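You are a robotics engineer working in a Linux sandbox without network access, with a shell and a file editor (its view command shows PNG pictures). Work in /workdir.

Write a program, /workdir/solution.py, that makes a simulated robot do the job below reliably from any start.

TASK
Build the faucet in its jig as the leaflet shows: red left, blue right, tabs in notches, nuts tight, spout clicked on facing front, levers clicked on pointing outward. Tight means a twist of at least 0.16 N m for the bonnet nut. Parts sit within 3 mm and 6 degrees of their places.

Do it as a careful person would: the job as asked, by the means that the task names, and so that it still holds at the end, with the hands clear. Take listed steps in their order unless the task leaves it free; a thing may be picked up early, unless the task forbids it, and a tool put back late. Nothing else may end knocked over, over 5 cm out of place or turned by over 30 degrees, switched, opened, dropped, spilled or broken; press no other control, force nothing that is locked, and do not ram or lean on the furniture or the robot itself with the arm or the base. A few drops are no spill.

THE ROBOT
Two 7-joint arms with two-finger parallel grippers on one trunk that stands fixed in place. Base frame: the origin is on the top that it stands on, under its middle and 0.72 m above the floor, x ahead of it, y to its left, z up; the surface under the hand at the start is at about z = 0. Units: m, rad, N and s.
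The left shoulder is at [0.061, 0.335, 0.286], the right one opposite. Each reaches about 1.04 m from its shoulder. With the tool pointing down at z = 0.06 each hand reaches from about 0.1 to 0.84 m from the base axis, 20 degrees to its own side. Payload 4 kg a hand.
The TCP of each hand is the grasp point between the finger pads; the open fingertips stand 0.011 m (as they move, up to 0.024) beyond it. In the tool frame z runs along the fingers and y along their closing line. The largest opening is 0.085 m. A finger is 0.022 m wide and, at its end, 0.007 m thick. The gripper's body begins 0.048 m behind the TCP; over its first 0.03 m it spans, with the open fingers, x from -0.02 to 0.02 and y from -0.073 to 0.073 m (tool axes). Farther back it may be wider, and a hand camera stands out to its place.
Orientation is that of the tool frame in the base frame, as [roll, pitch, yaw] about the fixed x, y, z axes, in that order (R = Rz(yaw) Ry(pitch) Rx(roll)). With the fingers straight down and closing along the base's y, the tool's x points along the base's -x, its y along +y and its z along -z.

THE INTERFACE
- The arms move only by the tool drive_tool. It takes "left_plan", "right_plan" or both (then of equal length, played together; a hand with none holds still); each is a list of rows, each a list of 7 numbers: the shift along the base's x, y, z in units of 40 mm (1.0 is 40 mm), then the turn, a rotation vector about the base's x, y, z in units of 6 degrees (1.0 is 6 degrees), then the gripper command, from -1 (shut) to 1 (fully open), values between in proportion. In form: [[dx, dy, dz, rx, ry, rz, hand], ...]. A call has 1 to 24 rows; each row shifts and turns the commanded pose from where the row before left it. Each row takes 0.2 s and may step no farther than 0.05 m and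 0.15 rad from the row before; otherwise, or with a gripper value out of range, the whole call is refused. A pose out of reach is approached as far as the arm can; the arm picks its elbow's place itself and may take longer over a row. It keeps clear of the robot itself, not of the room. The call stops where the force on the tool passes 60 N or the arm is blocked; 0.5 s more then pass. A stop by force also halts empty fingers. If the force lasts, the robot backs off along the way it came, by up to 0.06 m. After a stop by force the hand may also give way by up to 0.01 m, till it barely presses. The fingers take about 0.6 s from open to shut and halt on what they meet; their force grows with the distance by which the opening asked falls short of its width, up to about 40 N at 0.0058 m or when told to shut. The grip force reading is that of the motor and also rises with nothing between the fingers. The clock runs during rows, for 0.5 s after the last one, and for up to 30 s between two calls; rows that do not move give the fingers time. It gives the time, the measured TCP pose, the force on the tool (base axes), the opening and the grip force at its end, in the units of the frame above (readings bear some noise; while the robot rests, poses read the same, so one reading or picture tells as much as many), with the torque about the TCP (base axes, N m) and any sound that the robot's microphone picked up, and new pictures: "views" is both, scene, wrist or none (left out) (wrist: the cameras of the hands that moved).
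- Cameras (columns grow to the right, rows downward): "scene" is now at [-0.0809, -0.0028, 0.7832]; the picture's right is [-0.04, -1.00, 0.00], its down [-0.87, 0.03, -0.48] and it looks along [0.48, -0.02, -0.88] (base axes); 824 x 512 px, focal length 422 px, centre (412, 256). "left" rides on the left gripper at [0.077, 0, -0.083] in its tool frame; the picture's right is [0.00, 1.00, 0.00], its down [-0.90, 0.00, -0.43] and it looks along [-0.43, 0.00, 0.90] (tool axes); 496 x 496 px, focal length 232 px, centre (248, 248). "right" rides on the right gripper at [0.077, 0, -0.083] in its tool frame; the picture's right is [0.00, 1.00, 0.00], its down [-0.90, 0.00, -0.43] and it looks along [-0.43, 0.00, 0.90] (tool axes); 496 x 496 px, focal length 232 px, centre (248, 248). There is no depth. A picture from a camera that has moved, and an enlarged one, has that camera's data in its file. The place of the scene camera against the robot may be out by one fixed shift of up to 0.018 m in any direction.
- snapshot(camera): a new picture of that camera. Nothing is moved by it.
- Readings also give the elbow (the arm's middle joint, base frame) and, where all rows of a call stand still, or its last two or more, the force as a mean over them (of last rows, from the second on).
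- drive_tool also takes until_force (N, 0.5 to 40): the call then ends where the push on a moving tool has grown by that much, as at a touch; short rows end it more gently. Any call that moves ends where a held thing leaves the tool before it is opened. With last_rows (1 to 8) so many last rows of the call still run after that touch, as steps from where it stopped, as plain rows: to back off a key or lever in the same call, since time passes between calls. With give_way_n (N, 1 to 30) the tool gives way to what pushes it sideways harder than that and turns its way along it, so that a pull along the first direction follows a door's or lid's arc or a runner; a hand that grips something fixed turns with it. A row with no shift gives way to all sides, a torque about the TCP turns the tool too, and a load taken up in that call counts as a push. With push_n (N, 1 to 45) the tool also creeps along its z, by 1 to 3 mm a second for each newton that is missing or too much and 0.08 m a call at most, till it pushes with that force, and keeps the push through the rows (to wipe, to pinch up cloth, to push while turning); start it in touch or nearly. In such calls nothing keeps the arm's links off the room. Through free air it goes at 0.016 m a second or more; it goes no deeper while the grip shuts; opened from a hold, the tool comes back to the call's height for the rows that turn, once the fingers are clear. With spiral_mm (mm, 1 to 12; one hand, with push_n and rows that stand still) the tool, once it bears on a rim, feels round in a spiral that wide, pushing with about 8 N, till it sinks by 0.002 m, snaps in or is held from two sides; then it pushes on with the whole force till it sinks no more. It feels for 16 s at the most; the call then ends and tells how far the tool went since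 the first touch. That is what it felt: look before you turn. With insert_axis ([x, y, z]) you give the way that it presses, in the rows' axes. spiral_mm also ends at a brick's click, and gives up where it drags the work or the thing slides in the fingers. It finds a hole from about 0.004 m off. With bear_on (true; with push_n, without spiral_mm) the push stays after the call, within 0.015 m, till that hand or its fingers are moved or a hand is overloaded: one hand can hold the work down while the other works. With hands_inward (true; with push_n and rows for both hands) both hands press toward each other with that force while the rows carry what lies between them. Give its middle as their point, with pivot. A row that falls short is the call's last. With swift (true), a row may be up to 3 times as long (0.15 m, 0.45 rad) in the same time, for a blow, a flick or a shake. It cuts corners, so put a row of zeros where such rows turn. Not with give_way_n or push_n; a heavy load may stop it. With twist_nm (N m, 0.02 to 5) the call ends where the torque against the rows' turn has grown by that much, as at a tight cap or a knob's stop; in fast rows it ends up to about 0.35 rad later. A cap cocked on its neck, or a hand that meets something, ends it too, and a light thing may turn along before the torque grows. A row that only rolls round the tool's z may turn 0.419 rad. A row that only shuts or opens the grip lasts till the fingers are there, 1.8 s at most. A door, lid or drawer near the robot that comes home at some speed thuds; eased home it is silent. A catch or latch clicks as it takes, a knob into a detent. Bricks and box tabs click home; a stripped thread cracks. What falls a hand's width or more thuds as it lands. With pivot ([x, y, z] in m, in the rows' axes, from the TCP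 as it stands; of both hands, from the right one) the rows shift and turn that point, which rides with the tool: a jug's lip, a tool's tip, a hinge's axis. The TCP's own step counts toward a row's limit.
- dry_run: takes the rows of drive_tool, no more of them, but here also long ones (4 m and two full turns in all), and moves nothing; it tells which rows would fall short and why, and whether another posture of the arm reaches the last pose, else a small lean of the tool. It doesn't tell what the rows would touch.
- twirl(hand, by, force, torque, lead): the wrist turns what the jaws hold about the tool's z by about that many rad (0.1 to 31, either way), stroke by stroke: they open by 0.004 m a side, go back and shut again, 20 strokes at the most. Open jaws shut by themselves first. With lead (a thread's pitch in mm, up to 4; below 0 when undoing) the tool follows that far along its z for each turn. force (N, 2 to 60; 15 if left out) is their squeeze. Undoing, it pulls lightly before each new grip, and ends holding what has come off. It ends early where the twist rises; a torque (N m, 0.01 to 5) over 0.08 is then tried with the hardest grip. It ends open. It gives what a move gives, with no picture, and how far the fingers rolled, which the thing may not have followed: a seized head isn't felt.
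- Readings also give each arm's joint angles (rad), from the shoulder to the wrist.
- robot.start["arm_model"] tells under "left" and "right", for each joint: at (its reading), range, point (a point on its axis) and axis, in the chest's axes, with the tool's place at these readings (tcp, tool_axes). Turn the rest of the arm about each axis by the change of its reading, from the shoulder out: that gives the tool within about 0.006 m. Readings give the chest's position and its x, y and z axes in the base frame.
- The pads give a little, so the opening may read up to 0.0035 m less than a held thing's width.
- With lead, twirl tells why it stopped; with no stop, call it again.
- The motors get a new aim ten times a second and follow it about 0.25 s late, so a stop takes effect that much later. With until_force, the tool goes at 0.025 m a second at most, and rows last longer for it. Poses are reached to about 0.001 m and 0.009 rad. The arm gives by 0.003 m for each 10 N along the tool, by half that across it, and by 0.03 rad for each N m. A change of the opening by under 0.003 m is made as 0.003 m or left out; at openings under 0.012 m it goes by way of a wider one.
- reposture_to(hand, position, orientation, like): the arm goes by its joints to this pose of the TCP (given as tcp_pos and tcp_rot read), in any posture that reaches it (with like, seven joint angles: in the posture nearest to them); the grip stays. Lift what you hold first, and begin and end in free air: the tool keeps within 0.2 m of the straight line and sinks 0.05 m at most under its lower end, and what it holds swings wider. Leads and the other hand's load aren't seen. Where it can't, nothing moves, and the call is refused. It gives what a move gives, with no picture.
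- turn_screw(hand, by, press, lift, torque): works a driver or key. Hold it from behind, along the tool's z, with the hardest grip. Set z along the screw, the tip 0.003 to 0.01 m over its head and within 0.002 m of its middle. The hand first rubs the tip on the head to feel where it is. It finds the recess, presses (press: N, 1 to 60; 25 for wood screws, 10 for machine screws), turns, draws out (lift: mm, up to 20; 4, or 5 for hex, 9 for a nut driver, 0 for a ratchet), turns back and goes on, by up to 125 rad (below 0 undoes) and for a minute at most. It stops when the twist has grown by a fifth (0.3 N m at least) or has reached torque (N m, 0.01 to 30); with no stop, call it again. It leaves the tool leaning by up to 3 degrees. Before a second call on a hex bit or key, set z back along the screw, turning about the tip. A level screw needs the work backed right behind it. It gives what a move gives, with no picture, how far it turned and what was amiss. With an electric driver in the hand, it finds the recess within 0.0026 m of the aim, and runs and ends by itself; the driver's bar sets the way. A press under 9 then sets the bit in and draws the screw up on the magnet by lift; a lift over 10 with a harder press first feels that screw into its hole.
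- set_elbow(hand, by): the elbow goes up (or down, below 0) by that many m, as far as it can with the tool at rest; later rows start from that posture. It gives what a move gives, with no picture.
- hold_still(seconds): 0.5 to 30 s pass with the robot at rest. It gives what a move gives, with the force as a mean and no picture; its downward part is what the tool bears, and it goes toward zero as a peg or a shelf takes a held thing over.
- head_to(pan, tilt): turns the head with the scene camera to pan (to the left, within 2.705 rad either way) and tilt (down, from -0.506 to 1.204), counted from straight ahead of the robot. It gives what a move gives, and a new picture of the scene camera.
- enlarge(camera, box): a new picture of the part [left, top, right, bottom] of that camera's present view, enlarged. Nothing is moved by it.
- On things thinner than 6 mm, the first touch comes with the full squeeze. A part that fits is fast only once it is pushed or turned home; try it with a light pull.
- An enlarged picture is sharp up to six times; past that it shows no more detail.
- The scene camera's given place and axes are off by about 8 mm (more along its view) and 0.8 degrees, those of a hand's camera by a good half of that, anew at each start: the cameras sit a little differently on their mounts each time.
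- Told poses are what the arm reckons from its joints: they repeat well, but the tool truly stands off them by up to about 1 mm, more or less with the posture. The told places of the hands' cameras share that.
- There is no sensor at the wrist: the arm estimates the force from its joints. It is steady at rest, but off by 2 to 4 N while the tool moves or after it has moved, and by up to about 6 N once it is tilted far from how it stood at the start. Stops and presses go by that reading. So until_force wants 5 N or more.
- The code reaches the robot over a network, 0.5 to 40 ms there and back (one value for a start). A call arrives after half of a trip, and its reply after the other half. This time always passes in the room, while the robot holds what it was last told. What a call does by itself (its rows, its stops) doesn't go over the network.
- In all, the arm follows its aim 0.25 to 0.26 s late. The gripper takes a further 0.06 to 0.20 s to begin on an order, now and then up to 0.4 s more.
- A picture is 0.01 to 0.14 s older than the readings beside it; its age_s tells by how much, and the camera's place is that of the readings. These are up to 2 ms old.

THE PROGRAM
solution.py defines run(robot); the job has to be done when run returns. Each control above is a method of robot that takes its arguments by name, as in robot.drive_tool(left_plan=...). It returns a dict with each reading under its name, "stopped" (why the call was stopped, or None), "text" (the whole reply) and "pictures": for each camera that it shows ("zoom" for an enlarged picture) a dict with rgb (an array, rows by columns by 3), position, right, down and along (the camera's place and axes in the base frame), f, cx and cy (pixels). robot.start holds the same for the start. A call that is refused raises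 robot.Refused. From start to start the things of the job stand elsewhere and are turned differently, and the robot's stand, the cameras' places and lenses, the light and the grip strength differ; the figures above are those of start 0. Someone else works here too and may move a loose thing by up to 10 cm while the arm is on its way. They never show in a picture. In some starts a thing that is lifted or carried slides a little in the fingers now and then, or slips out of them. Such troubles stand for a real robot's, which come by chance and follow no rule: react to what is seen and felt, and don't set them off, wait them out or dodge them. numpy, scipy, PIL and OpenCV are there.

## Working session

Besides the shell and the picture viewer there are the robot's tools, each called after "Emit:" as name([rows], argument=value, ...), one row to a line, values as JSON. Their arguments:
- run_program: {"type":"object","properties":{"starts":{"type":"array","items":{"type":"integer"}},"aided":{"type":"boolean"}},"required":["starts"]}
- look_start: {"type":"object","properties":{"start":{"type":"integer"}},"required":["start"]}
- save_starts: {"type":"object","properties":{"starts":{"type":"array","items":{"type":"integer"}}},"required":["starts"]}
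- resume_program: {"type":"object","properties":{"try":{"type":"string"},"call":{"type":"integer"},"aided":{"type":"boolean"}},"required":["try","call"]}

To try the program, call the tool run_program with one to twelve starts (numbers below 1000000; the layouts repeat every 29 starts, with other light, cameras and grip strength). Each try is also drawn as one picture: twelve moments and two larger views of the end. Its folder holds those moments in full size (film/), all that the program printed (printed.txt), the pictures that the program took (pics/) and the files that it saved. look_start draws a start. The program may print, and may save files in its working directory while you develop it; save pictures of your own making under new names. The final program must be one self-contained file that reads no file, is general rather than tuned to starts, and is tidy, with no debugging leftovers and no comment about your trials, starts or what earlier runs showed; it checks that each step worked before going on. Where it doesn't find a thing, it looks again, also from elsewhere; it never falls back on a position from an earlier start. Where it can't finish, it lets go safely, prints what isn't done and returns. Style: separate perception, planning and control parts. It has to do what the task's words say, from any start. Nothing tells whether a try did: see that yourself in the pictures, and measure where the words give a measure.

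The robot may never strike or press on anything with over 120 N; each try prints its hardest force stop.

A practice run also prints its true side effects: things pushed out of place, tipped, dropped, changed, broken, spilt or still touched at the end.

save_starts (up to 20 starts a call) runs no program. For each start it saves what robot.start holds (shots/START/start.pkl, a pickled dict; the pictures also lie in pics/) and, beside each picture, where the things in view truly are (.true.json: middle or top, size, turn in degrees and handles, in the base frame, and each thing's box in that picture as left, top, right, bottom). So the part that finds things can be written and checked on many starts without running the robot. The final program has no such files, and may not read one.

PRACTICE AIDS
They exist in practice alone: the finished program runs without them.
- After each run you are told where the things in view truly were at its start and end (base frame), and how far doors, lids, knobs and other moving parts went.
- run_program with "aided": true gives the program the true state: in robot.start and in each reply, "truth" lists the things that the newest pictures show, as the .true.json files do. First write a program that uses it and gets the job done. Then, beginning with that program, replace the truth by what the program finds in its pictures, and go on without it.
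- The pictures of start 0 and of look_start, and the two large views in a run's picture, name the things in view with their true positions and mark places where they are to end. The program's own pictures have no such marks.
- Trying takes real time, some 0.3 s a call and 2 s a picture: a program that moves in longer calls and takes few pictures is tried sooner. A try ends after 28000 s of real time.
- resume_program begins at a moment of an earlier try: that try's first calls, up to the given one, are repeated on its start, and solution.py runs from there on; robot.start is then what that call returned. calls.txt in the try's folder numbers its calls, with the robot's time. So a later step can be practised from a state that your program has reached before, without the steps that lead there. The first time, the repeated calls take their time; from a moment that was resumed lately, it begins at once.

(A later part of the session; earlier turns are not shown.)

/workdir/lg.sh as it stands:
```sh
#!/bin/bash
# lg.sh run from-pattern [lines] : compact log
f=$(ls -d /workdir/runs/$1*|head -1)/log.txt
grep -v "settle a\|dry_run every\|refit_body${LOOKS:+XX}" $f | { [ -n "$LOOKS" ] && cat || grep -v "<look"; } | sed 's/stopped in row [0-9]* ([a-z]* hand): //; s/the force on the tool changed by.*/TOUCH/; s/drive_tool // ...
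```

Emit:
run_program(starts=[15,29,18,68,53,77,40,65,57,49], aided=true)

```text
start 15: the program ran to its end; ended at 1010 s after 571 calls; force stops 0; side effects: none; picture: runs/030_start15/film.png
truly, at the start (base frame, m): red valve cartridge middle [0.544, 0.018, 0.042], turned 170.0 degrees; packing ring middle [0.63, 0.082, 0.022], turned 180.0 degrees; handle bell middle [0.189, 0.166, 0.023], turned -37.0 degrees; blue valve cartridge middle [0.784, -0.017, 0.009], turned -83.0 degrees; packing ring middle [0.63, 0.017, 0.022], turned 180.0 degrees; handle bell middle [0.258, -0.027, 0.035], turned 10.0 degrees; spout collar middle [0.524, 0.159, 0.011], turned -162.0 degrees; lift rod middle [0.64, -0.053, 0.051], turned -180.0 degrees; bonnet nut middle [0.708, 0.084, 0.02], turned -65.0 degrees; red dot lever middle [0.136, 0.066, 0.02], turned -137.0 degrees; bonnet nut middle [0.695, 0.012, 0.02], turned 180.0 degrees; blue dot lever middle [0.195, 0.053, 0.024], turned -90.0 degrees; gooseneck spout middle [0.415, -0.058, 0.082], turned -90.0 degrees; faucet body middle [0.42, 0.062, 0.06], turned 180.0 degrees; leaflet middle [0.458, -0.273, 0.133], turned 179.0 degrees; faucet parts board middle [0.42, -0.008, 0.036], turned 180.0 degrees
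truly, at the end (base frame, m): red valve cartridge middle [0.471, 0.062, 0.094], turned -179.0 degrees; packing ring middle [0.47, 0.062, 0.092], turned -169.0 degrees; handle bell middle [0.368, 0.063, 0.087], turned -15.0 degrees; handle bell middle [0.471, 0.062, 0.087], turned 38.0 degrees; spout collar middle [0.42, 0.062, 0.075], turned 121.0 degrees; lift rod middle [0.418, 0.039, 0.103], turned 165.0 degrees; bonnet nut middle [0.368, 0.062, 0.089], turned -59.0 degrees; red dot lever middle [0.494, 0.063, 0.125], turned -179.0 degrees; blue dot lever middle [0.344, 0.062, 0.125], turned -180.0 degrees; gooseneck spout middle [0.419, 0.107, 0.157], turned -179.0 degrees; leaflet middle [0.458, -0.273, 0.133], turned 179.0 degrees
The faucet is built.

start 29: the program ran to its end; ended at 1139 s after 652 calls; force stops 0; side effects: none; picture: runs/030_start29/film.png
truly, at the start (base frame, m): red valve cartridge middle [0.293, 0.043, 0.042], turned -111.0 degrees; packing ring middle [0.17, -0.082, 0.022], turned 0.0 degrees; handle bell middle [0.588, -0.154, 0.028], turned -123.0 degrees; blue valve cartridge middle [0.014, -0.082, 0.009], turned -90.0 degrees; packing ring middle [0.17, -0.017, 0.022], turned 0.0 degrees; handle bell middle [0.528, 0.044, 0.035], turned 171.0 degrees; spout collar middle [0.237, 0.039, 0.023], turned -84.0 degrees; lift rod middle [0.16, 0.053, 0.051], turned 0.0 degrees; bonnet nut middle [0.105, -0.082, 0.02], turned 0.0 degrees; red dot lever middle [0.667, -0.054, 0.02], turned 4.0 degrees; bonnet nut middle [0.105, -0.012, 0.02], turned 0.0 degrees; blue dot lever middle [0.605, -0.053, 0.024], turned 90.0 degrees; gooseneck spout middle [0.385, 0.058, 0.082], turned 90.0 degrees; faucet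 body middle [0.38, -0.062, 0.06], turned 0.0 degrees; leaflet middle [0.414, 0.282, 0.133], turned 0.0 degrees; faucet parts board middle [0.38, 0.008, 0.036], turned 0.0 degrees
truly, at the end (base frame, m): red valve cartridge middle [0.329, -0.062, 0.094], turned 180.0 degrees; packing ring middle [0.328, -0.062, 0.092], turned -45.0 degrees; handle bell middle [0.43, -0.061, 0.087], turned -101.0 degrees; packing ring middle [0.43, -0.061, 0.092], turned -104.0 degrees; handle bell middle [0.328, -0.063, 0.087], turned 173.0 degrees; spout collar middle [0.38, -0.061, 0.075], turned -83.0 degrees; lift rod middle [0.378, -0.041, 0.103], turned -29.0 degrees; bonnet nut middle [0.328, -0.063, 0.089], turned -178.0 degrees; red dot lever middle [0.304, -0.063, 0.125], turned 1.0 degrees; bonnet nut middle [0.43, -0.062, 0.089], turned -73.0 degrees; blue dot lever middle [0.454, -0.061, 0.125], turned 1.0 degrees; gooseneck spout middle [0.38, -0.107, 0.157], turned 1.0 degrees; leaflet middle [0.414, 0.282, 0.133], turned 0.0 degrees
spout: the part is not where it was expected
The faucet is built.

start 18: the program ran to its end; ended at 1458 s after 884 calls; force stops 0; side effects: none; picture: runs/030_start18/film.png
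truly, at the start (base frame, m): red valve cartridge middle [0.464, 0.002, 0.042], turned 49.0 degrees; packing ring middle [0.63, 0.082, 0.022], turned 180.0 degrees; handle bell middle [0.25, 0.022, 0.035], turned -68.0 degrees; blue valve cartridge middle [0.532, -0.045, 0.042], turned -160.0 degrees; packing ring middle [0.63, 0.017, 0.022], turned -180.0 degrees; handle bell middle [0.182, 0.155, 0.023], turned 42.0 degrees; spout collar middle [0.753, 0.054, 0.018], turned 161.0 degrees; lift rod middle [0.64, -0.053, 0.051], turned -180.0 degrees; bonnet nut middle [0.695, 0.082, 0.02], turned 180.0 degrees; red dot lever middle [0.135, 0.053, 0.024], turned 90.0 degrees; bonnet nut middle [0.695, 0.012, 0.02], turned 180.0 degrees; blue dot lever middle [0.195, 0.053, 0.024], turned -90.0 degrees; gooseneck spout middle [0.415, -0.058, 0.082], turned -90.0 degrees; leaflet middle [0.505, -0.266, 0.133], turned -177.0 degrees; faucet body middle [0.42, 0.062, 0.06], turned 180.0 degrees; faucet parts board middle [0.42, -0.008, 0.036], turned 180.0 degrees
truly, at the end (base frame, m): red valve cartridge middle [0.471, 0.062, 0.094], turned 0.0 degrees; packing ring middle [0.47, 0.063, 0.092], turned -102.0 degrees; handle bell middle [0.471, 0.062, 0.087], turned -44.0 degrees; blue valve cartridge middle [0.369, 0.062, 0.094], turned -180.0 degrees; packing ring middle [0.369, 0.062, 0.092], turned 158.0 degrees; handle bell middle [0.369, 0.062, 0.087], turned 59.0 degrees; spout collar middle [0.42, 0.062, 0.075], turned -34.0 degrees; lift rod middle [0.419, 0.042, 0.103], turned 101.0 degrees; bonnet nut middle [0.47, 0.063, 0.089], turned 46.0 degrees; red dot lever middle [0.494, 0.063, 0.125], turned -179.0 degrees; bonnet nut middle [0.368, 0.063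, 0.089], turned 171.0 degrees; blue dot lever middle [0.344, 0.062, 0.125], turned -180.0 degrees; gooseneck spout middle [0.419, 0.108, 0.157], turned -180.0 degrees; leaflet middle [0.505, -0.266, 0.133], turned -177.0 degrees
left ring: the part slipped out of the fingers
collar: the part slipped out of the fingers
spout: the part is not where it was expected
spout: the part is not to be seen at its place
lift rod: the part is not where it was expected
lift rod: the part is not where it was expected
lift rod: the fingers cannot get at the part
The faucet is built.

start 68: the program ran to its end; ended at 1110 s after 654 calls; force stops 1, the hardest at 60 N; side effects: none; picture: runs/030_start68/film.png
truly, at the start (base frame, m): red valve cartridge middle [0.718, -0.043, 0.042], turned 104.0 degrees; packing ring middle [0.63, 0.082, 0.022], turned 180.0 degrees; handle bell middle [0.265, 0.077, 0.035], turned -180.0 degrees; blue valve cartridge middle [0.785, 0.005, 0.009], turned -89.0 degrees; packing ring middle [0.63, 0.017, 0.022], turned -180.0 degrees; handle bell middle [0.288, -0.031, 0.035], turned 91.0 degrees; spout collar middle [0.73, 0.16, 0.011], turned 40.0 degrees; lift rod middle [0.64, -0.053, 0.051], turned -180.0 degrees; bonnet nut middle [0.706, 0.093, 0.02], turned 55.0 degrees; red dot lever middle [0.135, 0.053, 0.024], turned 90.0 degrees; bonnet nut middle [0.695, 0.012, 0.02], turned 180.0 degrees; blue dot lever middle [0.205, 0.055, 0.024], turned -111.0 degrees; gooseneck spout middle [0.415, -0.058, 0.082], turned -90.0 degrees; leaflet middle [0.437, -0.265, 0.133], turned -178.0 degrees; faucet body middle [0.42, 0.062, 0.06], turned 180.0 degrees; faucet parts board middle [0.42, -0.008, 0.036],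 turned 180.0 degrees
truly, at the end (base frame, m): red valve cartridge middle [0.471, 0.062, 0.094], turned 180.0 degrees; packing ring middle [0.471, 0.062, 0.092], turned 173.0 degrees; handle bell middle [0.369, 0.061, 0.087], turned -179.0 degrees; packing ring middle [0.369, 0.061, 0.092], turned 157.0 degrees; handle bell middle [0.47, 0.061, 0.087], turned 175.0 degrees; spout collar middle [0.42, 0.062, 0.075], turned -3.0 degrees; lift rod middle [0.418, 0.04, 0.103], turned 165.0 degrees; bonnet nut middle [0.368, 0.062, 0.089], turned 56.0 degrees; red dot lever middle [0.494, 0.062, 0.125], turned -179.0 degrees; bonnet nut middle [0.47, 0.062, 0.089], turned 46.0 degrees; blue dot lever middle [0.344, 0.062, 0.125], turned 179.0 degrees; gooseneck spout middle [0.419, 0.107, 0.157], turned -179.0 degrees; leaflet middle [0.437, -0.265, 0.133], turned -178.0 degrees
collar: the part is no longer where it was
collar: the part is not where it was expected
left bell: the part slipped out of the fingers
The faucet is built.

start 53: the program ran to its end; ended at 455 s after 332 calls; force stops 0; side effects: none; picture: runs/030_start53/film.png
truly, at the start (base frame, m): red valve cartridge middle [0.249, -0.203, 0.009], turned 148.0 degrees; packing ring middle [0.17, -0.082, 0.022], turned 0.0 degrees; handle bell middle [0.6, -0.15, 0.029], turned -133.0 degrees; blue valve cartridge middle [0.284, -0.179, 0.009], turned -163.0 degrees; packing ring middle [0.17, -0.017, 0.022], turned 0.0 degrees; handle bell middle [0.56, 0.043, 0.035], turned -104.0 degrees; spout collar middle [0.236, -0.137, 0.019], turned -176.0 degrees; lift rod middle [0.16, 0.053, 0.051], turned 0.0 degrees; bonnet nut middle [0.105, -0.082, 0.02], turned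 0.0 degrees; red dot lever middle [0.665, -0.053, 0.024], turned -90.0 degrees; bonnet nut middle [0.118, 0.005, 0.02], turned -112.0 degrees; blue dot lever middle [0.605, -0.053, 0.024], turned 90.0 degrees; gooseneck spout middle [0.385, 0.058, 0.082], turned 90.0 degrees; leaflet middle [0.417, 0.27, 0.133], turned 2.0 degrees; faucet body middle [0.38, -0.062, 0.06], turned 0.0 degrees; faucet parts board middle [0.38, 0.008, 0.036], turned 0.0 degrees
truly, at the end (base frame, m): red valve cartridge middle [0.329, -0.062, 0.094], turned -180.0 degrees; packing ring middle [0.33, -0.061, 0.092], turned -30.0 degrees; handle bell middle [0.6, -0.151, 0.029], turned -133.0 degrees; blue valve cartridge middle [0.431, -0.062, 0.094], turned -179.0 degrees; packing ring middle [0.584, -0.279, 0.011], turned -40.0 degrees; handle bell middle [0.56, 0.043, 0.035], turned -104.0 degrees; spout collar middle [0.236, -0.137, 0.018], turned -176.0 degrees; lift rod middle [0.16, 0.053, 0.051], turned 0.0 degrees; bonnet nut middle [0.105, -0.082, 0.02], turned 0.0 degrees; red dot lever middle [0.665, -0.053, 0.024], turned -90.0 degrees; bonnet nut middle [0.118, 0.005, 0.02], turned -112.0 degrees; blue dot lever middle [0.605, -0.053, 0.024], turned 90.0 degrees; gooseneck spout middle [0.385, 0.058, 0.082], turned 90.0 degrees; leaflet middle [0.417, 0.27, 0.133], turned 2.0 degrees
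right ring: the part slipped out of the fingers
Giving up: no loose ring is to be seen
Not fitted: right ring, left nut, right nut, collar, left bell, right bell, lift rod, spout, left lever, right lever

start 77: the program ran to its end; ended at 1046 s after 578 calls; force stops 0; side effects: none; picture: runs/030_start77/film.png
truly, at the start (base frame, m): red valve cartridge middle [0.683, 0.156, 0.03], turned 168.0 degrees; packing ring middle [0.63, 0.082, 0.022], turned -180.0 degrees; handle bell middle [0.222, 0.147, 0.029], turned 68.0 degrees; blue valve cartridge middle [0.638, 0.176, 0.009], turned 178.0 degrees; packing ring middle [0.63, 0.017, 0.022], turned -180.0 degrees; handle bell middle [0.219, -0.031, 0.035], turned 29.0 degrees; spout collar middle [0.725, -0.063, 0.023], turned 139.0 degrees; lift rod middle [0.64, -0.053, 0.051], turned -180.0 degrees; bonnet nut middle [0.695, 0.082, 0.02], turned 180.0 degrees; red dot lever middle [0.154, 0.062, 0.02], turned 89.0 degrees; bonnet nut middle [0.695, 0.012, 0.02], turned 180.0 degrees; blue dot lever middle [0.195, 0.053, 0.024], turned -90.0 degrees; gooseneck spout middle [0.415, -0.058, 0.082], turned -90.0 degrees; leaflet middle [0.426, -0.272, 0.133], turned -179.0 degrees; faucet body middle [0.42, 0.062, 0.06], turned -180.0 degrees; faucet parts board middle [0.42, -0.008, 0.036], turned 180.0 degrees
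truly, at the end (base frame, m): red valve cartridge middle [0.471, 0.062, 0.094], turned -179.0 degrees; packing ring middle [0.47, 0.062, 0.092], turned -123.0 degrees; handle bell middle [0.469, 0.063, 0.087], turned 69.0 degrees; blue valve cartridge middle [0.369, 0.061, 0.094], turned -179.0 degrees; packing ring middle [0.369, 0.061, 0.092], turned -164.0 degrees; handle bell middle [0.368, 0.06, 0.087], turned 55.0 degrees; spout collar middle [0.42, 0.062, 0.075], turned 5.0 degrees; lift rod middle [0.419, 0.041, 0.103], turned 167.0 degrees; bonnet nut middle [0.47, 0.063, 0.089], turned 47.0 degrees; red dot lever middle [0.494, 0.063, 0.125], turned -180.0 degrees; bonnet nut middle [0.368, 0.061, 0.089], turned 173.0 degrees; blue dot lever middle [0.344, 0.061, 0.125], turned -179.0 degrees; gooseneck spout middle [0.419, 0.107, 0.157], turned -179.0 degrees; leaflet middle [0.426, -0.272, 0.133], turned -179.0 degrees
The faucet is built.

start 40: the program ran to its end; ended at 1068 s after 596 calls; force stops 0; side effects: none; picture: runs/030_start40/film.png
truly, at the start (base frame, m): red valve cartridge middle [0.693, -0.064, 0.042], turned 134.0 degrees; packing ring middle [0.63, 0.082, 0.022], turned -180.0 degrees; handle bell middle [0.188, -0.046, 0.035], turned 57.0 degrees; blue valve cartridge middle [0.529, 0.182, 0.009], turned -164.0 degrees; packing ring middle [0.63, 0.017, 0.022], turned -180.0 degrees; handle bell middle [0.286, 0.008, 0.035], turned 101.0 degrees; spout collar middle [0.593, 0.152, 0.011], turned 152.0 degrees; lift rod middle [0.639, -0.054, 0.051], turned -180.0 degrees; bonnet nut middle [0.695, 0.082, 0.02], turned -180.0 degrees; red dot lever middle [0.135, 0.053, 0.024], turned 90.0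 degrees; bonnet nut middle [0.695, 0.012, 0.02], turned -180.0 degrees; blue dot lever middle [0.21, 0.071, 0.02], turned -65.0 degrees; gooseneck spout middle [0.415, -0.058, 0.082], turned -90.0 degrees; leaflet middle [0.471, -0.278, 0.133], turned -179.0 degrees; faucet body middle [0.42, 0.062, 0.06], turned -180.0 degrees; faucet parts board middle [0.42, -0.008, 0.036], turned -180.0 degrees
truly, at the end (base frame, m): red valve cartridge middle [0.471, 0.062, 0.094], turned -180.0 degrees; packing ring middle [0.471, 0.062, 0.092], turned -146.0 degrees; handle bell middle [0.369, 0.061, 0.087], turned 89.0 degrees; blue valve cartridge middle [0.369, 0.062, 0.094], turned -179.0 degrees; packing ring middle [0.368, 0.061, 0.092], turned 158.0 degrees; handle bell middle [0.47, 0.063, 0.087], turned 134.0 degrees; spout collar middle [0.419, 0.061, 0.075], turned 156.0 degrees; lift rod middle [0.418, 0.04, 0.103], turned 167.0 degrees; bonnet nut middle [0.47, 0.062, 0.089], turned 47.0 degrees; red dot lever middle [0.494, 0.062, 0.125], turned 179.0 degrees; bonnet nut middle [0.368, 0.061, 0.089], turned 166.0 degrees; blue dot lever middle [0.344, 0.061, 0.125], turned -180.0 degrees; gooseneck spout middle [0.419, 0.107, 0.157], turned -179.0 degrees; leaflet middle [0.471, -0.278, 0.133], turned -179.0 degrees
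spout: the part is not where it was expected
The faucet is built.

start 65: the program ran to its end; ended at 1006 s after 573 calls; force stops 0; side effects: none; picture: runs/030_start65/film.png
truly, at the start (base frame, m): red valve cartridge middle [0.069, -0.147, 0.03], turned 5.0 degrees; packing ring middle [0.17, -0.082, 0.022], turned 0.0 degrees; handle bell middle [0.62, -0.148, 0.029], turned 157.0 degrees; blue valve cartridge middle [0.294, 0.019, 0.042], turned 136.0 degrees; packing ring middle [0.17, -0.017, 0.022], turned 0.0 degrees; handle bell middle [0.542, 0.036, 0.035], turned -121.0 degrees; spout collar middle [0.301, -0.137, 0.019], turned -154.0 degrees; lift rod middle [0.16, 0.053, 0.051], turned 0.0 degrees; bonnet nut middle [0.101, -0.074, 0.02], turned 27.0 degrees; red dot lever middle [0.665, -0.053, 0.024], turned -90.0 degrees; bonnet nut middle [0.105, -0.012, 0.02], turned 0.0 degrees; blue dot lever middle [0.605, -0.053, 0.024], turned 90.0 degrees; gooseneck spout middle [0.385, 0.058, 0.082], turned 90.0 degrees; leaflet middle [0.48, 0.27, 0.133], turned 4.0 degrees; faucet body middle [0.38, -0.062, 0.06], turned 0.0 degrees; faucet parts board middle [0.38, 0.008, 0.036], turned 0.0 degrees
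truly, at the end (base frame, m): handle bell middle [0.43, -0.063, 0.087], turned -175.0 degrees; blue valve cartridge middle [0.431, -0.062, 0.094], turned 178.0 degrees; handle bell middle [0.329, -0.061, 0.087], turned -113.0 degrees; spout collar middle [0.379, -0.062, 0.075], turned -118.0 degrees; lift rod middle [0.381, -0.041, 0.103], turned -30.0 degrees; red dot lever middle [0.304, -0.062, 0.125], turned -1.0 degrees; blue dot lever middle [0.454, -0.063, 0.125], turned -1.0 degrees; gooseneck spout middle [0.378, -0.107, 0.157], turned -1.0 degrees; leaflet middle [0.48, 0.27, 0.133], turned 4.0 degrees
The faucet is built.

start 57: the program ran to its end; ended at 1066 s after 599 calls; force stops 0; side effects: none; picture: runs/030_start57/film.png
truly, at the start (base frame, m): red valve cartridge middle [0.511, 0.0, 0.042], turned -26.0 degrees; packing ring middle [0.63, 0.082, 0.022], turned 180.0 degrees; handle bell middle [0.177, -0.045, 0.035], turned 137.0 degrees; blue valve cartridge middle [0.694, -0.054, 0.042], turned 131.0 degrees; packing ring middle [0.63, 0.017, 0.022], turned 180.0 degrees; handle bell middle [0.265, -0.008, 0.035], turned 180.0 degrees; spout collar middle [0.533, 0.139, 0.018], turned -14.0 degrees; lift rod middle [0.64, -0.053, 0.051], turned -180.0 degrees; bonnet nut middle [0.695, 0.082, 0.02], turned 180.0 degrees; red dot lever middle [0.135, 0.053, 0.024], turned 90.0 degrees; bonnet nut middle [0.676, 0.008, 0.02], turned 6.0 degrees; blue dot lever middle [0.195, 0.053, 0.024], turned -90.0 degrees; gooseneck spout middle [0.415, -0.058, 0.082], turned -90.0 degrees; leaflet middle [0.41, -0.259, 0.133], turned -180.0 degrees; faucet body middle [0.42, 0.062, 0.06], turned 180.0 degrees; faucet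 parts board middle [0.42, -0.008, 0.036], turned 180.0 degrees
truly, at the end (base frame, m): red valve cartridge middle [0.471, 0.062, 0.094], turned 0.0 degrees; packing ring middle [0.471, 0.062, 0.092], turned 104.0 degrees; handle bell middle [0.368, 0.061, 0.087], turned 168.0 degrees; blue valve cartridge middle [0.369, 0.062, 0.094], turned 180.0 degrees; packing ring middle [0.368, 0.061, 0.092], turned 110.0 degrees; handle bell middle [0.47, 0.061, 0.087], turned -153.0 degrees; spout collar middle [0.419, 0.061, 0.075], turned 12.0 degrees; lift rod middle [0.42, 0.037, 0.103], turned 166.0 degrees; bonnet nut middle [0.368, 0.062, 0.089], turned 178.0 degrees; red dot lever middle [0.494, 0.062, 0.125], turned 179.0 degrees; bonnet nut middle [0.47, 0.062, 0.089], turned -74.0 degrees; blue dot lever middle [0.344, 0.062, 0.125], turned -180.0 degrees; gooseneck spout middle [0.42, 0.107, 0.157], turned 180.0 degrees; leaflet middle [0.41, -0.259, 0.133], turned -180.0 degrees
left bell: the part slipped out of the fingers
left lever: the part slipped out of the fingers
The faucet is built.

start 49: the program ran to its end; ended at 1081 s after 633 calls; force stops 0; side effects: none; picture: runs/030_start49/film.png
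truly, at the start (base frame, m): red valve cartridge middle [0.731, 0.163, 0.03], turned -29.0 degrees; packing ring middle [0.63, 0.082, 0.022], turned 180.0 degrees; handle bell middle [0.218, 0.172, 0.023], turned 110.0 degrees; blue valve cartridge middle [0.46, -0.013, 0.042], turned -118.0 degrees; packing ring middle [0.63, 0.017, 0.022], turned -180.0 degrees; handle bell middle [0.273, -0.039, 0.035], turned 94.0 degrees; spout collar middle [0.517, -0.019, 0.023], turned -162.0 degrees; lift rod middle [0.64, -0.053, 0.051], turned -180.0 degrees; bonnet nut middle [0.679, 0.101, 0.02], turned 33.0 degrees; red dot lever middle [0.122, 0.076, 0.02], turned -34.0 degrees; bonnet nut middle [0.695, 0.012, 0.02], turned 180.0 degrees; blue dot lever middle [0.195, 0.053, 0.024], turned -90.0 degrees; gooseneck spout middle [0.415, -0.058, 0.082], turned -90.0 degrees; leaflet middle [0.462, -0.273, 0.133], turned 177.0 degrees; faucet body middle [0.42, 0.062, 0.06], turned 180.0 degrees; faucet parts board middle [0.42, -0.008, 0.036], turned 180.0 degrees
truly, at the end (base frame, m): red valve cartridge middle [0.471, 0.062, 0.094], turned 1.0 degrees; packing ring middle [0.471, 0.062, 0.092], turned -135.0 degrees; handle bell middle [0.368, 0.061, 0.087], turned 112.0 degrees; blue valve cartridge middle [0.369, 0.061, 0.094], turned 0.0 degrees; packing ring middle [0.369, 0.061, 0.092], turned 105.0 degrees; handle bell middle [0.47, 0.062, 0.087], turned 121.0 degrees; spout collar middle [0.419, 0.062, 0.075], turned -131.0 degrees; lift rod middle [0.418, 0.041, 0.103], turned 176.0 degrees; bonnet nut middle [0.47, 0.063, 0.089], turned -132.0 degrees; red dot lever middle [0.494, 0.062, 0.125], turned 180.0 degrees; bonnet nut middle [0.368,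 0.061, 0.089], turned 32.0 degrees; blue dot lever middle [0.344, 0.061, 0.125], turned -180.0 degrees; gooseneck spout middle [0.419, 0.107, 0.157], turned -180.0 degrees; leaflet middle [0.462, -0.277, 0.133], turned 177.0 degrees
left lever: the part slipped out of the fingers
left lever: the part slipped out of the fingers
The faucet is built.
```

```bash
cd /workdir; grep -n "passed\|60 N" runs/030_start68/log.txt | cut -c1-200; ./lg.sh "030*start18" "fill spout" 400 | grep -v "ELBOW\|bear aim" | awk '!(/<locate/ && ($4<0.15 || $5<0.15 && $3~/red|blue/))' | cut -c1-150 | head -150
```

```text
86:  63    . drive_tool {} t 104.2 [468.8  60.4 115.5] F [-2.9  0.7  0.5] w 8.9 stopped in row 1 (left hand): the force on the tool passed its limit a 
87:  63    bear aim [468.8  60.4 115.5] at [468.8  60.4 115.5] F [-2.9  0.7  0.5] stopped in row 1 (left hand): the force on the tool passed its limit at 60 N (the readings are from after the stop); t
 498 fill spout ==================== t 908.6 cpu 115.13 wait 1346.64
 498 inspect
 503 <locate spout 0.21 [331.6 -52.9 52.5 36.9 0.2] ERR[-6.3 3. -1.5 36.9 -179.8] (1.2s)
 503 make_safe
 503 survey
 517 <locate blue lever 0.55 [193.8 77.6 12. 0. -89.1] ERR[-0.9 0.3 0.9 0. 0.9] 
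 517 <locate red lever 0.6 [134.8 77.7 8.6 5. -90.8] ERR[-1.5 0. -3.5 5. -0.8] 
 517 spot_parts
 517 <locate spout 0.5 [458.3 -57.9 12.1 0. 180. ] ERR[-1.5 0.1 -1.2 0. -0. ] 
 517 <locate spout 0.26 [458.8 -57.1 -10.3 0. -150.3] ERR[4.9 -21.3 -23.6 0. 29.7] 
 517 <locate spout 0.25 [458. -55.3 -6.6 0. -99.3] ERR[35.7 -41.6 -19.9 0. 80.7] 
 517 <locate spout 0.26 [458.8 -57.1 -10.3 0. -150.3] ERR[4.9 -21.3 -23.6 0. 29.7] 
 517 <locate spout 0.25 [458. -55.3 -6.6 0. -99.3] ERR[35.7 -41.6 -19.9 0. 80.7] 
 517 <spot_parts [] (3.7s)
 517 spot_parts
 517 <locate spout 0.5 [458.3 -57.9 12.1 0. 180. ] ERR[-1.5 0.1 -1.2 0. -0. ] 
 517 <locate spout 0.18 [366.1 -117.4 34.9 40.2 38.8] ERR[15.6 -14.5 -23.5 40.2 -141.2] (1.5s)
 517 <locate spout 0.21 [455.7 -52.5 -1.4 0. -151.3] ERR[1.4 -16. -14.7 0. 28.7] (1.9s)
 517 <locate spout 0.16 [838.9 -140.5 31.3 48.9 74.3] ERR[444.7 -3.9 -39.4 48.9 -105.7] 
 517 <locate spout 0.25 [458. -55.3 -6.6 0. -99.3] ERR[35.7 -41.6 -19.9 0. 80.7] (1.3s)
 517 <locate spout 0.18 [366.1 -117.4 34.9 40.2 38.8] ERR[15.6 -14.5 -23.5 40.2 -141.2] (1.2s)
 517 <locate spout 0.21 [455.7 -52.5 -1.4 0. -151.3] ERR[1.4 -16. -14.7 0. 28.7] (1.6s)
 517 <locate spout 0.16 [838.9 -140.5 31.3 48.9 74.3] ERR[444.7 -3.9 -39.4 48.9 -105.7] 
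 517 <locate spout 0.25 [458. -55.3 -6.6 0. -99.3] ERR[35.7 -41.6 -19.9 0. 80.7] (1.2s)
 517 <spot_parts [] (10.6s)
 517 look_on
 517 examine
 522 <examine False off place [0.9 0. 0. 0.3] fast False ERR[4.2 165. 72.7 0.2 -90.3] (3.6s)
 537 <locate blue lever 0.54 [193.6 77. 11.4 0. -86.1] ERR[0.3 -0.2 0.2 0. 3.9] 
 537 <locate red lever 0.52 [131.9 75.7 8.4 0. -88.1] ERR[-2.3 -1.6 -2.7 0. 1.9] 
 537 spot_parts
 537 <locate spout 0.42 [458.6 -57.2 12.2 0. -179.9] ERR[-1.3 0.7 -1.1 0. 0.1] 
 537 <spot_parts [] (4.4s)
 537 spot_parts
 537 <locate spout 0.42 [458.6 -57.2 12.2 0. -179.9] ERR[-1.3 0.7 -1.1 0. 0.1] 
 537 <locate spout 0.23 [365.3 -129.8 28.5 47.5 30.6] ERR[12.4 -20. -39.6 47.5 -149.4] (1.5s)
 537 <locate spout 0.23 [365.3 -129.8 28.5 47.5 30.6] ERR[12.4 -20. -39.6 47.5 -149.4] (1.3s)
 537 <spot_parts [] (10.6s)
 551 <locate blue lever 0.51 [194.4 77.6 12.8 0. -89. ] ERR[-0.1 0.3 1.7 0. 1. ] 
 551 <locate red lever 0.51 [133.9 77.5 11.7 0. -88.8] ERR[-0.6 0.3 0.6 0. 1.2] 
 551 spot_parts
 551 <locate spout 0.43 [458.9 -58.2 12.2 0. -179.9] ERR[-1. -0.3 -1.1 0. 0.1] 
 551 <locate spout 0.18 [399.5 -178.5 -3.6 6. 163.4] ERR[-54.2 -101.9 -15.7 6. -16.6] 
 551 <locate spout 0.18 [399.5 -178.5 -3.6 6. 163.4] ERR[-54.2 -101.9 -15.7 6. -16.6] 
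 551 <spot_parts [] (4.3s)
 551 spot_parts
 551 <locate spout 0.43 [458.9 -58.2 12.2 0. -179.9] ERR[-1. -0.3 -1.1 0. 0.1] 
 551 <locate spout 0.19 [362.1 -105.9 20.7 33.3 32.1] ERR[13.1 -12. -28.4 33.3 -147.9] (1.4s)
 551 <locate spout 0.17 [457.4 -52.6 -5.5 12.9 167.3] ERR[11. 4.9 -11.7 12.9 -12.7] (1.5s)
 551 <locate spout 0.19 [362.1 -105.9 20.7 33.3 32.1] ERR[13.1 -12. -28.4 33.3 -147.9] (1.6s)
 551 <locate spout 0.17 [457.4 -52.6 -5.5 12.9 167.3] ERR[11. 4.9 -11.7 12.9 -12.7] (1.4s)
 551 <spot_parts [] (12.3s)
 564 <locate blue lever 0.57 [194.3 77.5 9.4 0. -89.4] ERR[-0.4 0.2 -1.7 0. 0.6] 
 564 <locate red lever 0.52 [133. 76.9 8.3 0. -88.2] ERR[-1.2 -0.4 -2.9 0. 1.8] 
 564 spot_parts
 564 <locate spout 0.52 [459.7 -57.5 12.5 0. -179.8] ERR[-0.2 0.3 -0.8 0. 0.2] 
 564 <spot_parts ['spout'] 
 564 spot_parts
 564 <spot_parts [] 
 564 inspect
 569 <locate spout 0.4 [459.2 -57.7 12.2 0. 180. ] ERR[-0.6 0.3 -1.1 0. -0. ] 
 569 <locate spout 0.4 [459.2 -57.7 12.2 0. 180. ] ERR[-0.6 0.3 -1.1 0. -0. ] (1.3s)
 570 <plan_step mounts True cost 0.37 w 20.8 lean 0.15 open 34.8 34.8 [459.2 -57.7 104. 0. -0. 180. ] [418.9 63. 177.7 0.1 0. 89.4] 
 570 take
 571 grip 34.6
 574 <quality 0.3 [459.6 -57.6 12.2 0.1 180. ] ERR[-0.2 0.3 -1. 0.1 -0. ] 
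 575 . {'until_force': 9} t 1036.6 [459.6 -56. 103.2] F [1.8 -1. -0.1] w 34.6 None 
 577 grip 20.9
 577 <take opening 20.9 of 20.8 
 579 insert
 586 <fit_in_hand 2 0.45 change [40.9 0.8 -0.8] [-0.3 31. 0.4] ERR[-0.1 0.6 -1.5 0.6 -0. ] (1.1s)
 588 <fit_in_hand 2 0.48 change [-0. 0.1 0.2] [-0. 0.1 0. ] ERR[-0.2 0.7 -1.8 0.7 -0. ] (1.1s)
 594 <fit_in_hand 2 0.44 change [28.5 -0.3 -30.8] [0. 29.6 -0.3] ERR[-0.8 -0.4 -1.1 -0.4 -0.3] (1.1s)
 596 <fit_in_hand 2 0.51 change [-0. -0.1 -0.2] [-0.1 -0.1 -0.1] ERR[-0.9 -0.6 -0.8 -0.5 -0.2] 
 600 <hold_at miss [0.4 0.5 1.1] [0.1 -0.1 0.3] 
 601 . {'until_force': 6} t 1062.2 [419.1 45.1 177.3] F [-1.3 3.7 -2.1] w 20.9 TOUCH
 601 <push_on at [0.4 1.4 0.2 0.3] 
 601 drive_home
 603 . {} t 1064.6 [418.3 13.2 196.5] F [-0.1 1.4 -3. ] w 34.9 None ['left hand out of reach, approached as far as the arm can: row 4 (row 4: joint 6 
 603 examine
 605 . {} t 1071.8 [419.3 11.4 205.2] F [0.2 0.4 -0.4] w 34.6 None ['left hand out of reach, approached as far as the arm can: row 1 (row 1: joint 6 a
 611 <examine False off place [0.8 1.4 0.2 0.3] fast False ERR[-1.8 -12.7 10.1 -43.7 0.7] (6.2s)
 611 make_safe
 611 inspect
 618 <locate spout 0.16 [418.6 64.5 74.1 1.7 91.3] ERR[-1.6 -12.7 -2.5 -42.3 2.3] 
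 618 <locate spout 0.41 [418.3 39.9 126.3 43.9 88.7] ERR[-1.3 -1.1 -1.3 -0.1 -0.3] (1.4s)
 619 <plan_step mounts True cost 1.64 w 20.8 lean 0.16 open 34.8 34.8 [419.2 103.6 192.5 -43.9 0.6 88.8] [419.5 62.7 177.7 0.2 0. 89.5] 
 619 take
 620 grip 34.9
 623 <quality 0.38 [418.5 39.9 126.6 44. 88.7] ERR[-1.1 -1.1 -1.2 0. -0.3] 
 624 . {'until_force': 9} t 1093.4 [419.6 103. 191.5] F [0.5 -1.2 0.6] w 34.9 None 
 627 grip 20.9
 627 <take opening 20.9 of 20.8 
 629 insert
 631 . {} t 1100.7 [420.3 62.4 253.2] F [0.2 -1.8 -2.4] w 20.9 None ['heard: thud']
 634 <fit_in_hand 2 0.62 change [0.2 0.2 0. ] [-0.2 0.5 0.2] ERR[-0.6 0.6 -1.6 0.6 -0. ] (1.2s)
 636 <hold_at miss [-0.4 0. 0.2] [0.3 -0.2 0. ] 
 637 . {'until_force': 6} t 1106.5 [419.1 61.3 179.1] F [-0.8 -1.5 0.1] w 20.9 TOUCH
 637 <push_on at [0.3 1.4 0.3 0.1] 
 637 drive_home
 641 . {} t 1109.3 [419.1 61.9 175.3] F [-3.7 2.1 23.6] w 20.9 None ['heard: snap']
 644 examine
 650 <locate spout 0.48 [419. 62.9 85.8 0. 90.3] ERR[-0.2 0.7 -2.5 0. 0.3] 
 650 <examine True off place [0.2 -0.1 0.1 0. ] fast True ERR[-0.2 0.7 -2.5 0. 0.3] (6.3s)
 650 fill left lever ==================== t 1123.3 cpu 191.99 wait 1595.43
 650 inspect
 655 <locate red lever 0.6 [134. 78.4 9.7 0. -90. ] ERR[-1. 1.1 -1.4 0. -0. ] 
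 656 <plan_step mounts True cost 1.89 w 22.8 lean 0.16 open 36.8 36.8 [134. 75.4 39.5 10. -0. 90. ] [473.2 63.3 142.1 0.1 10. 180.3] 
 656 take
 657 grip 36.7
 660 <quality 0.65 [134.4 79. 10. 0.3 -90.1] ERR[-0.6 1.7 -1.2 0.3 -0.1] 
 661 . {'until_force': 9} t 1138.3 [133.9 75.9 39.5] F [1.5 -2.8 -2.3] w 36.7 None 
 662 grip 22.7
 662 <take opening 22.7 of 22.8 
 664 insert
 669 <fit_in_hand 1 0.68 change [-0.4 0.3 -0.9] [-0.1 -0.9 -0.5] ERR[-1.3 0.5 -1.7 0.3 0.2] 
 670 <hold_at miss [0.2 0.1 0.5] [0.1 0.2 -0.1] 
 671 . {'until_force': 6} t 1152.8 [472.7 63.2 140.7] F [-0.4 0.1 0.2] w 22.7 TOUCH
 671 <push_on at [0.4 -0. 0.2 -0.1] 
 671 drive_home
 673 examine
 681 <locate red lever 0.64 [469.2 62.7 113.3 6.7 1.3] ERR[-1.3 0.6 -1.6 1.7 -0.7] 
 681 <examine True off place [0.5 1. 6.7 1.3] fast False ERR[-1.3 0.6 -1.6 1.7 -0.7] (6.0s)
 681 press
 687 . {'until_force': 6} t 1177.0 [471.6 63. 159.1] F [-1.3 1.4 1.5] w 0.0 TOUCH
 691 . {} t 1179.8 [471.6 62.6 157.9] F [-6.4 3.5 26.7] w 0.0 None ['heard: snap']
 693 examine
 705 <locate red lever 0.61 [469.4 62.7 111. 0. 1.7] ERR[-0.3 0.4 -1.1 0. 0.7] 
 705 <examine True off place [0.2 -1.3 0.2 1.6] fast True ERR[-0.3 0.4 -1.1 0. 0.7] (5.6s)
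 705 fill right lever ==================== t 1196.3 cpu 205.21 wait 1682.51
 705 inspect
 710 <locate blue lever 0.59 [194.2 78.6 10.1 0. -89.8] ERR[-0.8 1.3 -1. 0. 0.2] 
 711 <plan_step mounts True cost 2.72 w 22.8 lean 0.17 open 36.8 36.8 [194.2 75.5 39.9 10. 0. 90.2] [364.6 62.7 142.2 0.2 -9.9 0.1] 
 711 take
 712 grip 36.4
 715 <quality 0.62 [194.3 78.8 10.4 0.3 -89.7] ERR[-0.6 1.5 -0.9 0.3 0.3] 
 716 . {'until_force': 9} t 1210.2 [194.8 75.9 40.1] F [1. -1.1 -0.4] w 36.4 None 
 717 grip 22.7
 717 <take opening 22.7 of 22.8 
 719 insert
 722 <fit_in_hand 1 0.66 change [-0.2 0.1 -0.7] [0.1 -0.6 0.1] ERR[-0.2 0.4 -0.5 0.5 -0.1] 
 724 <hold_at miss [-0.4 0.3 0.2] [-0.2 -0.2 -0.1] 
 725 . {'until_force': 6} t 1221.4 [365.3 63. 149.5] F [2.8 -0.4 -0.4] w 22.7 TOUCH
 725 <push_on at [0.6 8.2 0.7 0. ] 
 726 <fit_in_hand 1 0.63 change [0.1 0. 0.1] [-0.1 0.3 0.2] ERR[-0.2 1.1 -0.7 -0.8 -0. ] 
 729 <hold_at miss [0.1 -0.4 0. ] [-0. -0. -0.1] 
 730 . {'until_force': 6} t 1225.8 [366. 62.7 141.6] F [2.5 1. 2.4] w 22.7 None 
 730 <push_on at [1.1 0.2 0.3 -0.1] 
 730 drive_home
 732 examine
```

```bash
cd /workdir; ./lg.sh "030*start18" " review" 400 | grep -v "ELBOW\|bear aim" | awk '!(/<locate/ && ($4<0.15 || $5<0.15 && $3~/red|blue/))' | cut -c1-150 | head -70; sed -n 70,92p runs/030_start68/log.txt | cut -c1-130; for s in 29 40 18; do LOOKS=1 ./lg.sh "030*start$s" "fill spout" 8 | grep -v ELBOW; done; grep -h -A12 "fill spout" runs/030*/log.txt | grep "<locate spout" | awk '{print $4}' | tr '\n' ' '
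```

```text
 757 review
 757 examine
 762 <examine False off place [0. 0. 0. 0.] fast False ERR[7.2 -117.1 91.7 -96.8 0. ] (7.0s)
 762 examine
 766 <examine False off place [0. 0. 0. 0.] fast False ERR[6.8 -117. 91.6 -96.8 0. ] (7.8s)
 766 fill lift rod ==================== t 1292.3 cpu 236.7 wait 1774.47
 766 inspect
 770 <locate rod 0.16 [454.2 30.4 108. 84.1 166.2] ERR[4.4 -117.9 101. -12.9 0. ] 
 770 make_safe
 770 survey
 785 spot_parts
 785 <locate rod 0.29 [405.9 173.5 -10. 0. -0.1] ERR[-6.1 16.5 18. -97. 0. ] 
 785 <locate rod 0.24 [406.9 172.5 -1.7 4.1 -0.1] ERR[-6.5 18. 26.2 -92.9 0. ] 
 785 <spot_parts ['rod'] 
 785 spot_parts
 785 <spot_parts [] 
 785 inspect
 790 <locate rod 0.25 [413.4 119.7 16.8 93.7 -115.7] ERR[-0.6 1.5 3.2 -3.3 0. ] 
 790 make_safe
 790 survey
 804 spot_parts
 804 <locate rod 0.28 [405.1 174. -11.2 0. -0.3] ERR[-6.9 17. 16.8 -97. 0. ] 
 804 <locate rod 0.26 [406.9 172.3 -2.9 5. -0.2] ERR[-6.8 18.2 25. -92. 0. ] 
 804 <locate rod 0.28 [405.1 174. -11.2 0. -0.3] ERR[-6.9 17. 16.8 -97. 0. ] 
 804 <locate rod 0.26 [406.9 172.3 -2.9 5. -0.2] ERR[-6.8 18.2 25. -92. 0. ] 
 804 <spot_parts [] (1.7s)
 804 spot_parts
 804 <locate rod 0.55 [414.1 118. 10.1 91.8 -81.3] ERR[-0.5 -0.1 -2.1 -5.2 0. ] 
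 804 <locate rod 0.54 [414. 118. 9.9 91.6 -65. ] ERR[-0.5 -0.1 -2.2 -5.4 0. ] 
 804 <spot_parts ['rod'] (1.9s)
 804 inspect
 809 <locate rod 0.32 [412.9 118.4 8.4 96.2 -89.5] ERR[-0.7 0.1 -6.9 -0.8 0. ] 
 809 <locate rod 0.32 [412.9 118.4 8.4 96.2 -89.5] ERR[-0.7 0.1 -6.9 -0.8 0. ] 
 809 <plan_step NONE (4.3s)
 809 make_room
 809 make_safe
 809 inspect
 815 <locate rod 0.43 [413. 118.5 15. 97.5 -111.2] ERR[-1.1 0.2 -1. 0.5 0. ] 
 815 <locate rod 0.43 [413. 118.5 15. 97.5 -111.2] ERR[-1.1 0.2 -1. 0.5 0. ] 
 816 <plan_step mounts False cost 23.51 w 13.6 lean 97.45 open 27.6 27.6 [408.9 195.3 27.8 -22.4 -1.2 273.1] [506.9 245.9 29.1 -22.4 -1.2 273.1] (4.2s
 816 take
 817 grip 27.7
 820 <quality 0.44 [413. 117.3 14.8 97. -112.6] ERR[-1.1 -1.1 -0.9 -0. 0. ] 
 822 . {'until_force': 9} t 1361.8 [409. 193.7 28.4] F [1.4 -1.1 -1.6] w 27.7 None 
 823 grip 13.3
 823 <take opening 13.3 of 13.6 
 825 set_down
 829 <fit_in_hand 1 0.75 change [0.2 -0.1 0.4] [0. 0.6 0.3] ERR[-0.6 -0.7 -0.2 -0.1 0. ] 
 831 <hold_at miss [0.2 -0.1 -0.2] [0.6 0. -0.4] 
 832 . {'until_force': 5} t 1371.4 [507.1 246.1 28.2] F [1.8 -3.3 -0.9] w 13.3 None 
 834 inspect
 840 <locate rod 0.33 [511.6 166.7 7.8 91.2 -8.5] ERR[-0.5 -0.4 2. 5.2 0. ] 
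 840 <locate rod 0.4 [510.4 167.5 0. 84.7 111.7] ERR[-1.1 0.3 -1.4 -1.3 0. ] 
 841 <plan_step mounts True cost 9.98 w 13.6 lean 0.16 open 27.6 27.6 [507.4 245.5 27.7 -24.7 -0.9 92.2] [408.1 22.6 143.8 51.1 -31.6 58.1] 
 841 take
 842 grip 28.1
 845 <quality 0.45 [510.1 167.6 0. 84.7 111.9] ERR[-1.5 0.4 -1.4 -1.3 0. ] 
 846 . {'until_force': 9} t 1391.7 [507.5 245.2 28.7] F [-0.2 -0.9 -0.4] w 27.7 None 
 848 grip 13.3
 848 <take opening 13.3 of 13.6 
 850 insert
 854 <fit_in_hand 1 0.72 change [0.4 -1.5 -0.1] [0.4 0.6 -1.6] ERR[-0. 2. 0.2 -0.6 0. ] 
 858 <hold_at miss [-0.5 0.1 -0.1] [-0. -0.1 -0.1] 
 859 . {'until_force': 6} t 1408.5 [407.9 21.3 144. ] F [0.2 0.2 3.4] w 13.3 TOUCH
 859 <push_on at [0.1 0.3 0.1 0. ] 
 859 drive_home
 861 examine
 870 <locate rod 0.53 [418.1 40.9 63.8 3.5 60.3] ERR[-1.2 1.2 -0.3 -0.5 0. ] 
 870 <examine True off place [2.8 0.3 3.6 0. ] fast False ERR[-1.2 1.2 -0.3 -0.5 0. ] (7.4s)
 870 review
  50    <fit_in_hand 1 0.72 change [-0.  -0.   0.8] [-0.5  0.2 -0.4] ERR[-0.4  0.6  0.5  0.3  0.9] 
  51    settle asked [-0.2 -0.3 -6.6] [-0.  0. -0.] got [ 0.1 -0.2 -6.3] [ 0.   0.  -0.1] lag [ 0.5  0.1 -0.4] [ 0.2  0.1 -0.4]
  51    <hold_at miss [0.3 0.1 0.3] [-0.1 -0.4 -0.1] 
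  52    . drive_tool {'until_force': 6} t 96.0 [469.2  59.9 137.1] F [-1.2 -0.2  0.9] w 8.9 stopped in row 5 (left hand): the forc
  52    <push_on at [ 0.2 18.3  0.4  0. ] 
  52   drive_home
  53    bear aim [469.2  59.9 133.1] at [469.   59.9 137. ] F [-1.6  1.   7.4] 
  54    bear aim [469.3  60.  129.1] at [469.5  60.  134.4] F [-1.9  1.2 10.9] 
  55    bear aim [469.1  60.  125.1] at [469.5  59.8 132.7] F [-2.7  1.8 13.8] 
  56    bear aim [468.8  60.1 121.1] at [469.5  59.8 132.7] F [-4.5  3.  20.7] 
  57    bear aim [468.4  60.4 117.1] at [469.2  59.8 127.7] F [-3.1  2.2 19.6] 
  58    bear aim [468.3  60.6 113.1] at [469.7  60.  123.9] F [-4.8  0.4 19.9] 
  59    bear aim [467.8  60.5 109.1] at [469.3  60.  120.5] F [-4.2  1.8 19.4] 
  60    bear aim [467.6  60.5 105.1] at [469.5  59.9 119.2] F [-4.1  2.1 23.7] 
  61    bear aim [467.2  60.7 101.1] at [469.5  59.9 119.2] F [-4.5  3.6 31.4] 
  62    bear aim [466.8  60.8  97.1] at [469.5  59.9 119.2] F [-6.6  4.9 38.6] 
  63    . drive_tool {} t 104.2 [468.8  60.4 115.5] F [-2.9  0.7  0.5] w 8.9 stopped in row 1 (left hand): the force on the tool p
  63    bear aim [468.8  60.4 115.5] at [468.8  60.4 115.5] F [-2.9  0.7  0.5] stopped in row 1 (left hand): the force on the tool
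  64    bear aim [468.8  60.4 115.5] at [469.1  60.1 115.5] F [-3.   1.3  0.3] 
  66   examine
  70    <look 14 [419.7  14.4 184.8  -0.2  -0.2 240. ] 
  72    <look 15 [323.   14.4 184.4  -0.3   0.  149.7] 
  72    <refit_body 0.64 [419.4  63.   -0.    0.1 179.8] 
 432 fill spout ==================== t 796.5 cpu 83.43 wait 1161.48
 432 inspect
 435 <look 82 [288.4 58.7 221.4 -0. 0.4 -120. ] 
 437 <look 83 [433. 10.2 222. 0.2 0.6 -120. ] 
 437 <locate spout 0.21 [341.5 34.7 15. 0. 15. ] ERR[-0.2 -11.7 1.7 0. 15. ] 
 437 <locate spout 0.0 (1.2s)
 437 make_safe
 437 survey
 370 fill spout ==================== t 711.1 cpu 76.42 wait 1091.66
 370 inspect
 373 <look 74 [318.5 -57.3 221.1 -0.1 -0.1 120. ] 
 375 <look 75 [462.7 -9.3 221.8 -0.2 -0. 120.1] 
 375 <locate spout 0.0 
 375 <locate spout 0.21 [329.7 -52.3 52.9 36.1 1.5] ERR[-8.7 3.5 0.1 36.1 -178.5] (1.2s)
 375 make_safe
 375 survey
 498 fill spout ==================== t 908.6 cpu 115.13 wait 1346.64
 498 inspect
 501 <look 110 [318.4 -57.4 221.6 0.3 -0.2 120.1] 
 503 <look 111 [463.4 -8.6 222.2 0.1 0.1 120. ] 
 503 <locate spout 0.0 
 503 <locate spout 0.21 [331.6 -52.9 52.5 36.9 0.2] ERR[-6.3 3. -1.5 36.9 -179.8] (1.2s)
 503 make_safe
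 503 survey
0.41 0.41 0.0 0.21 0.21 0.0 0.0 0.21 0.39 0.39 0.39 0.39 0.47 0.47 0.45 0.45 0.39 0.39 
```

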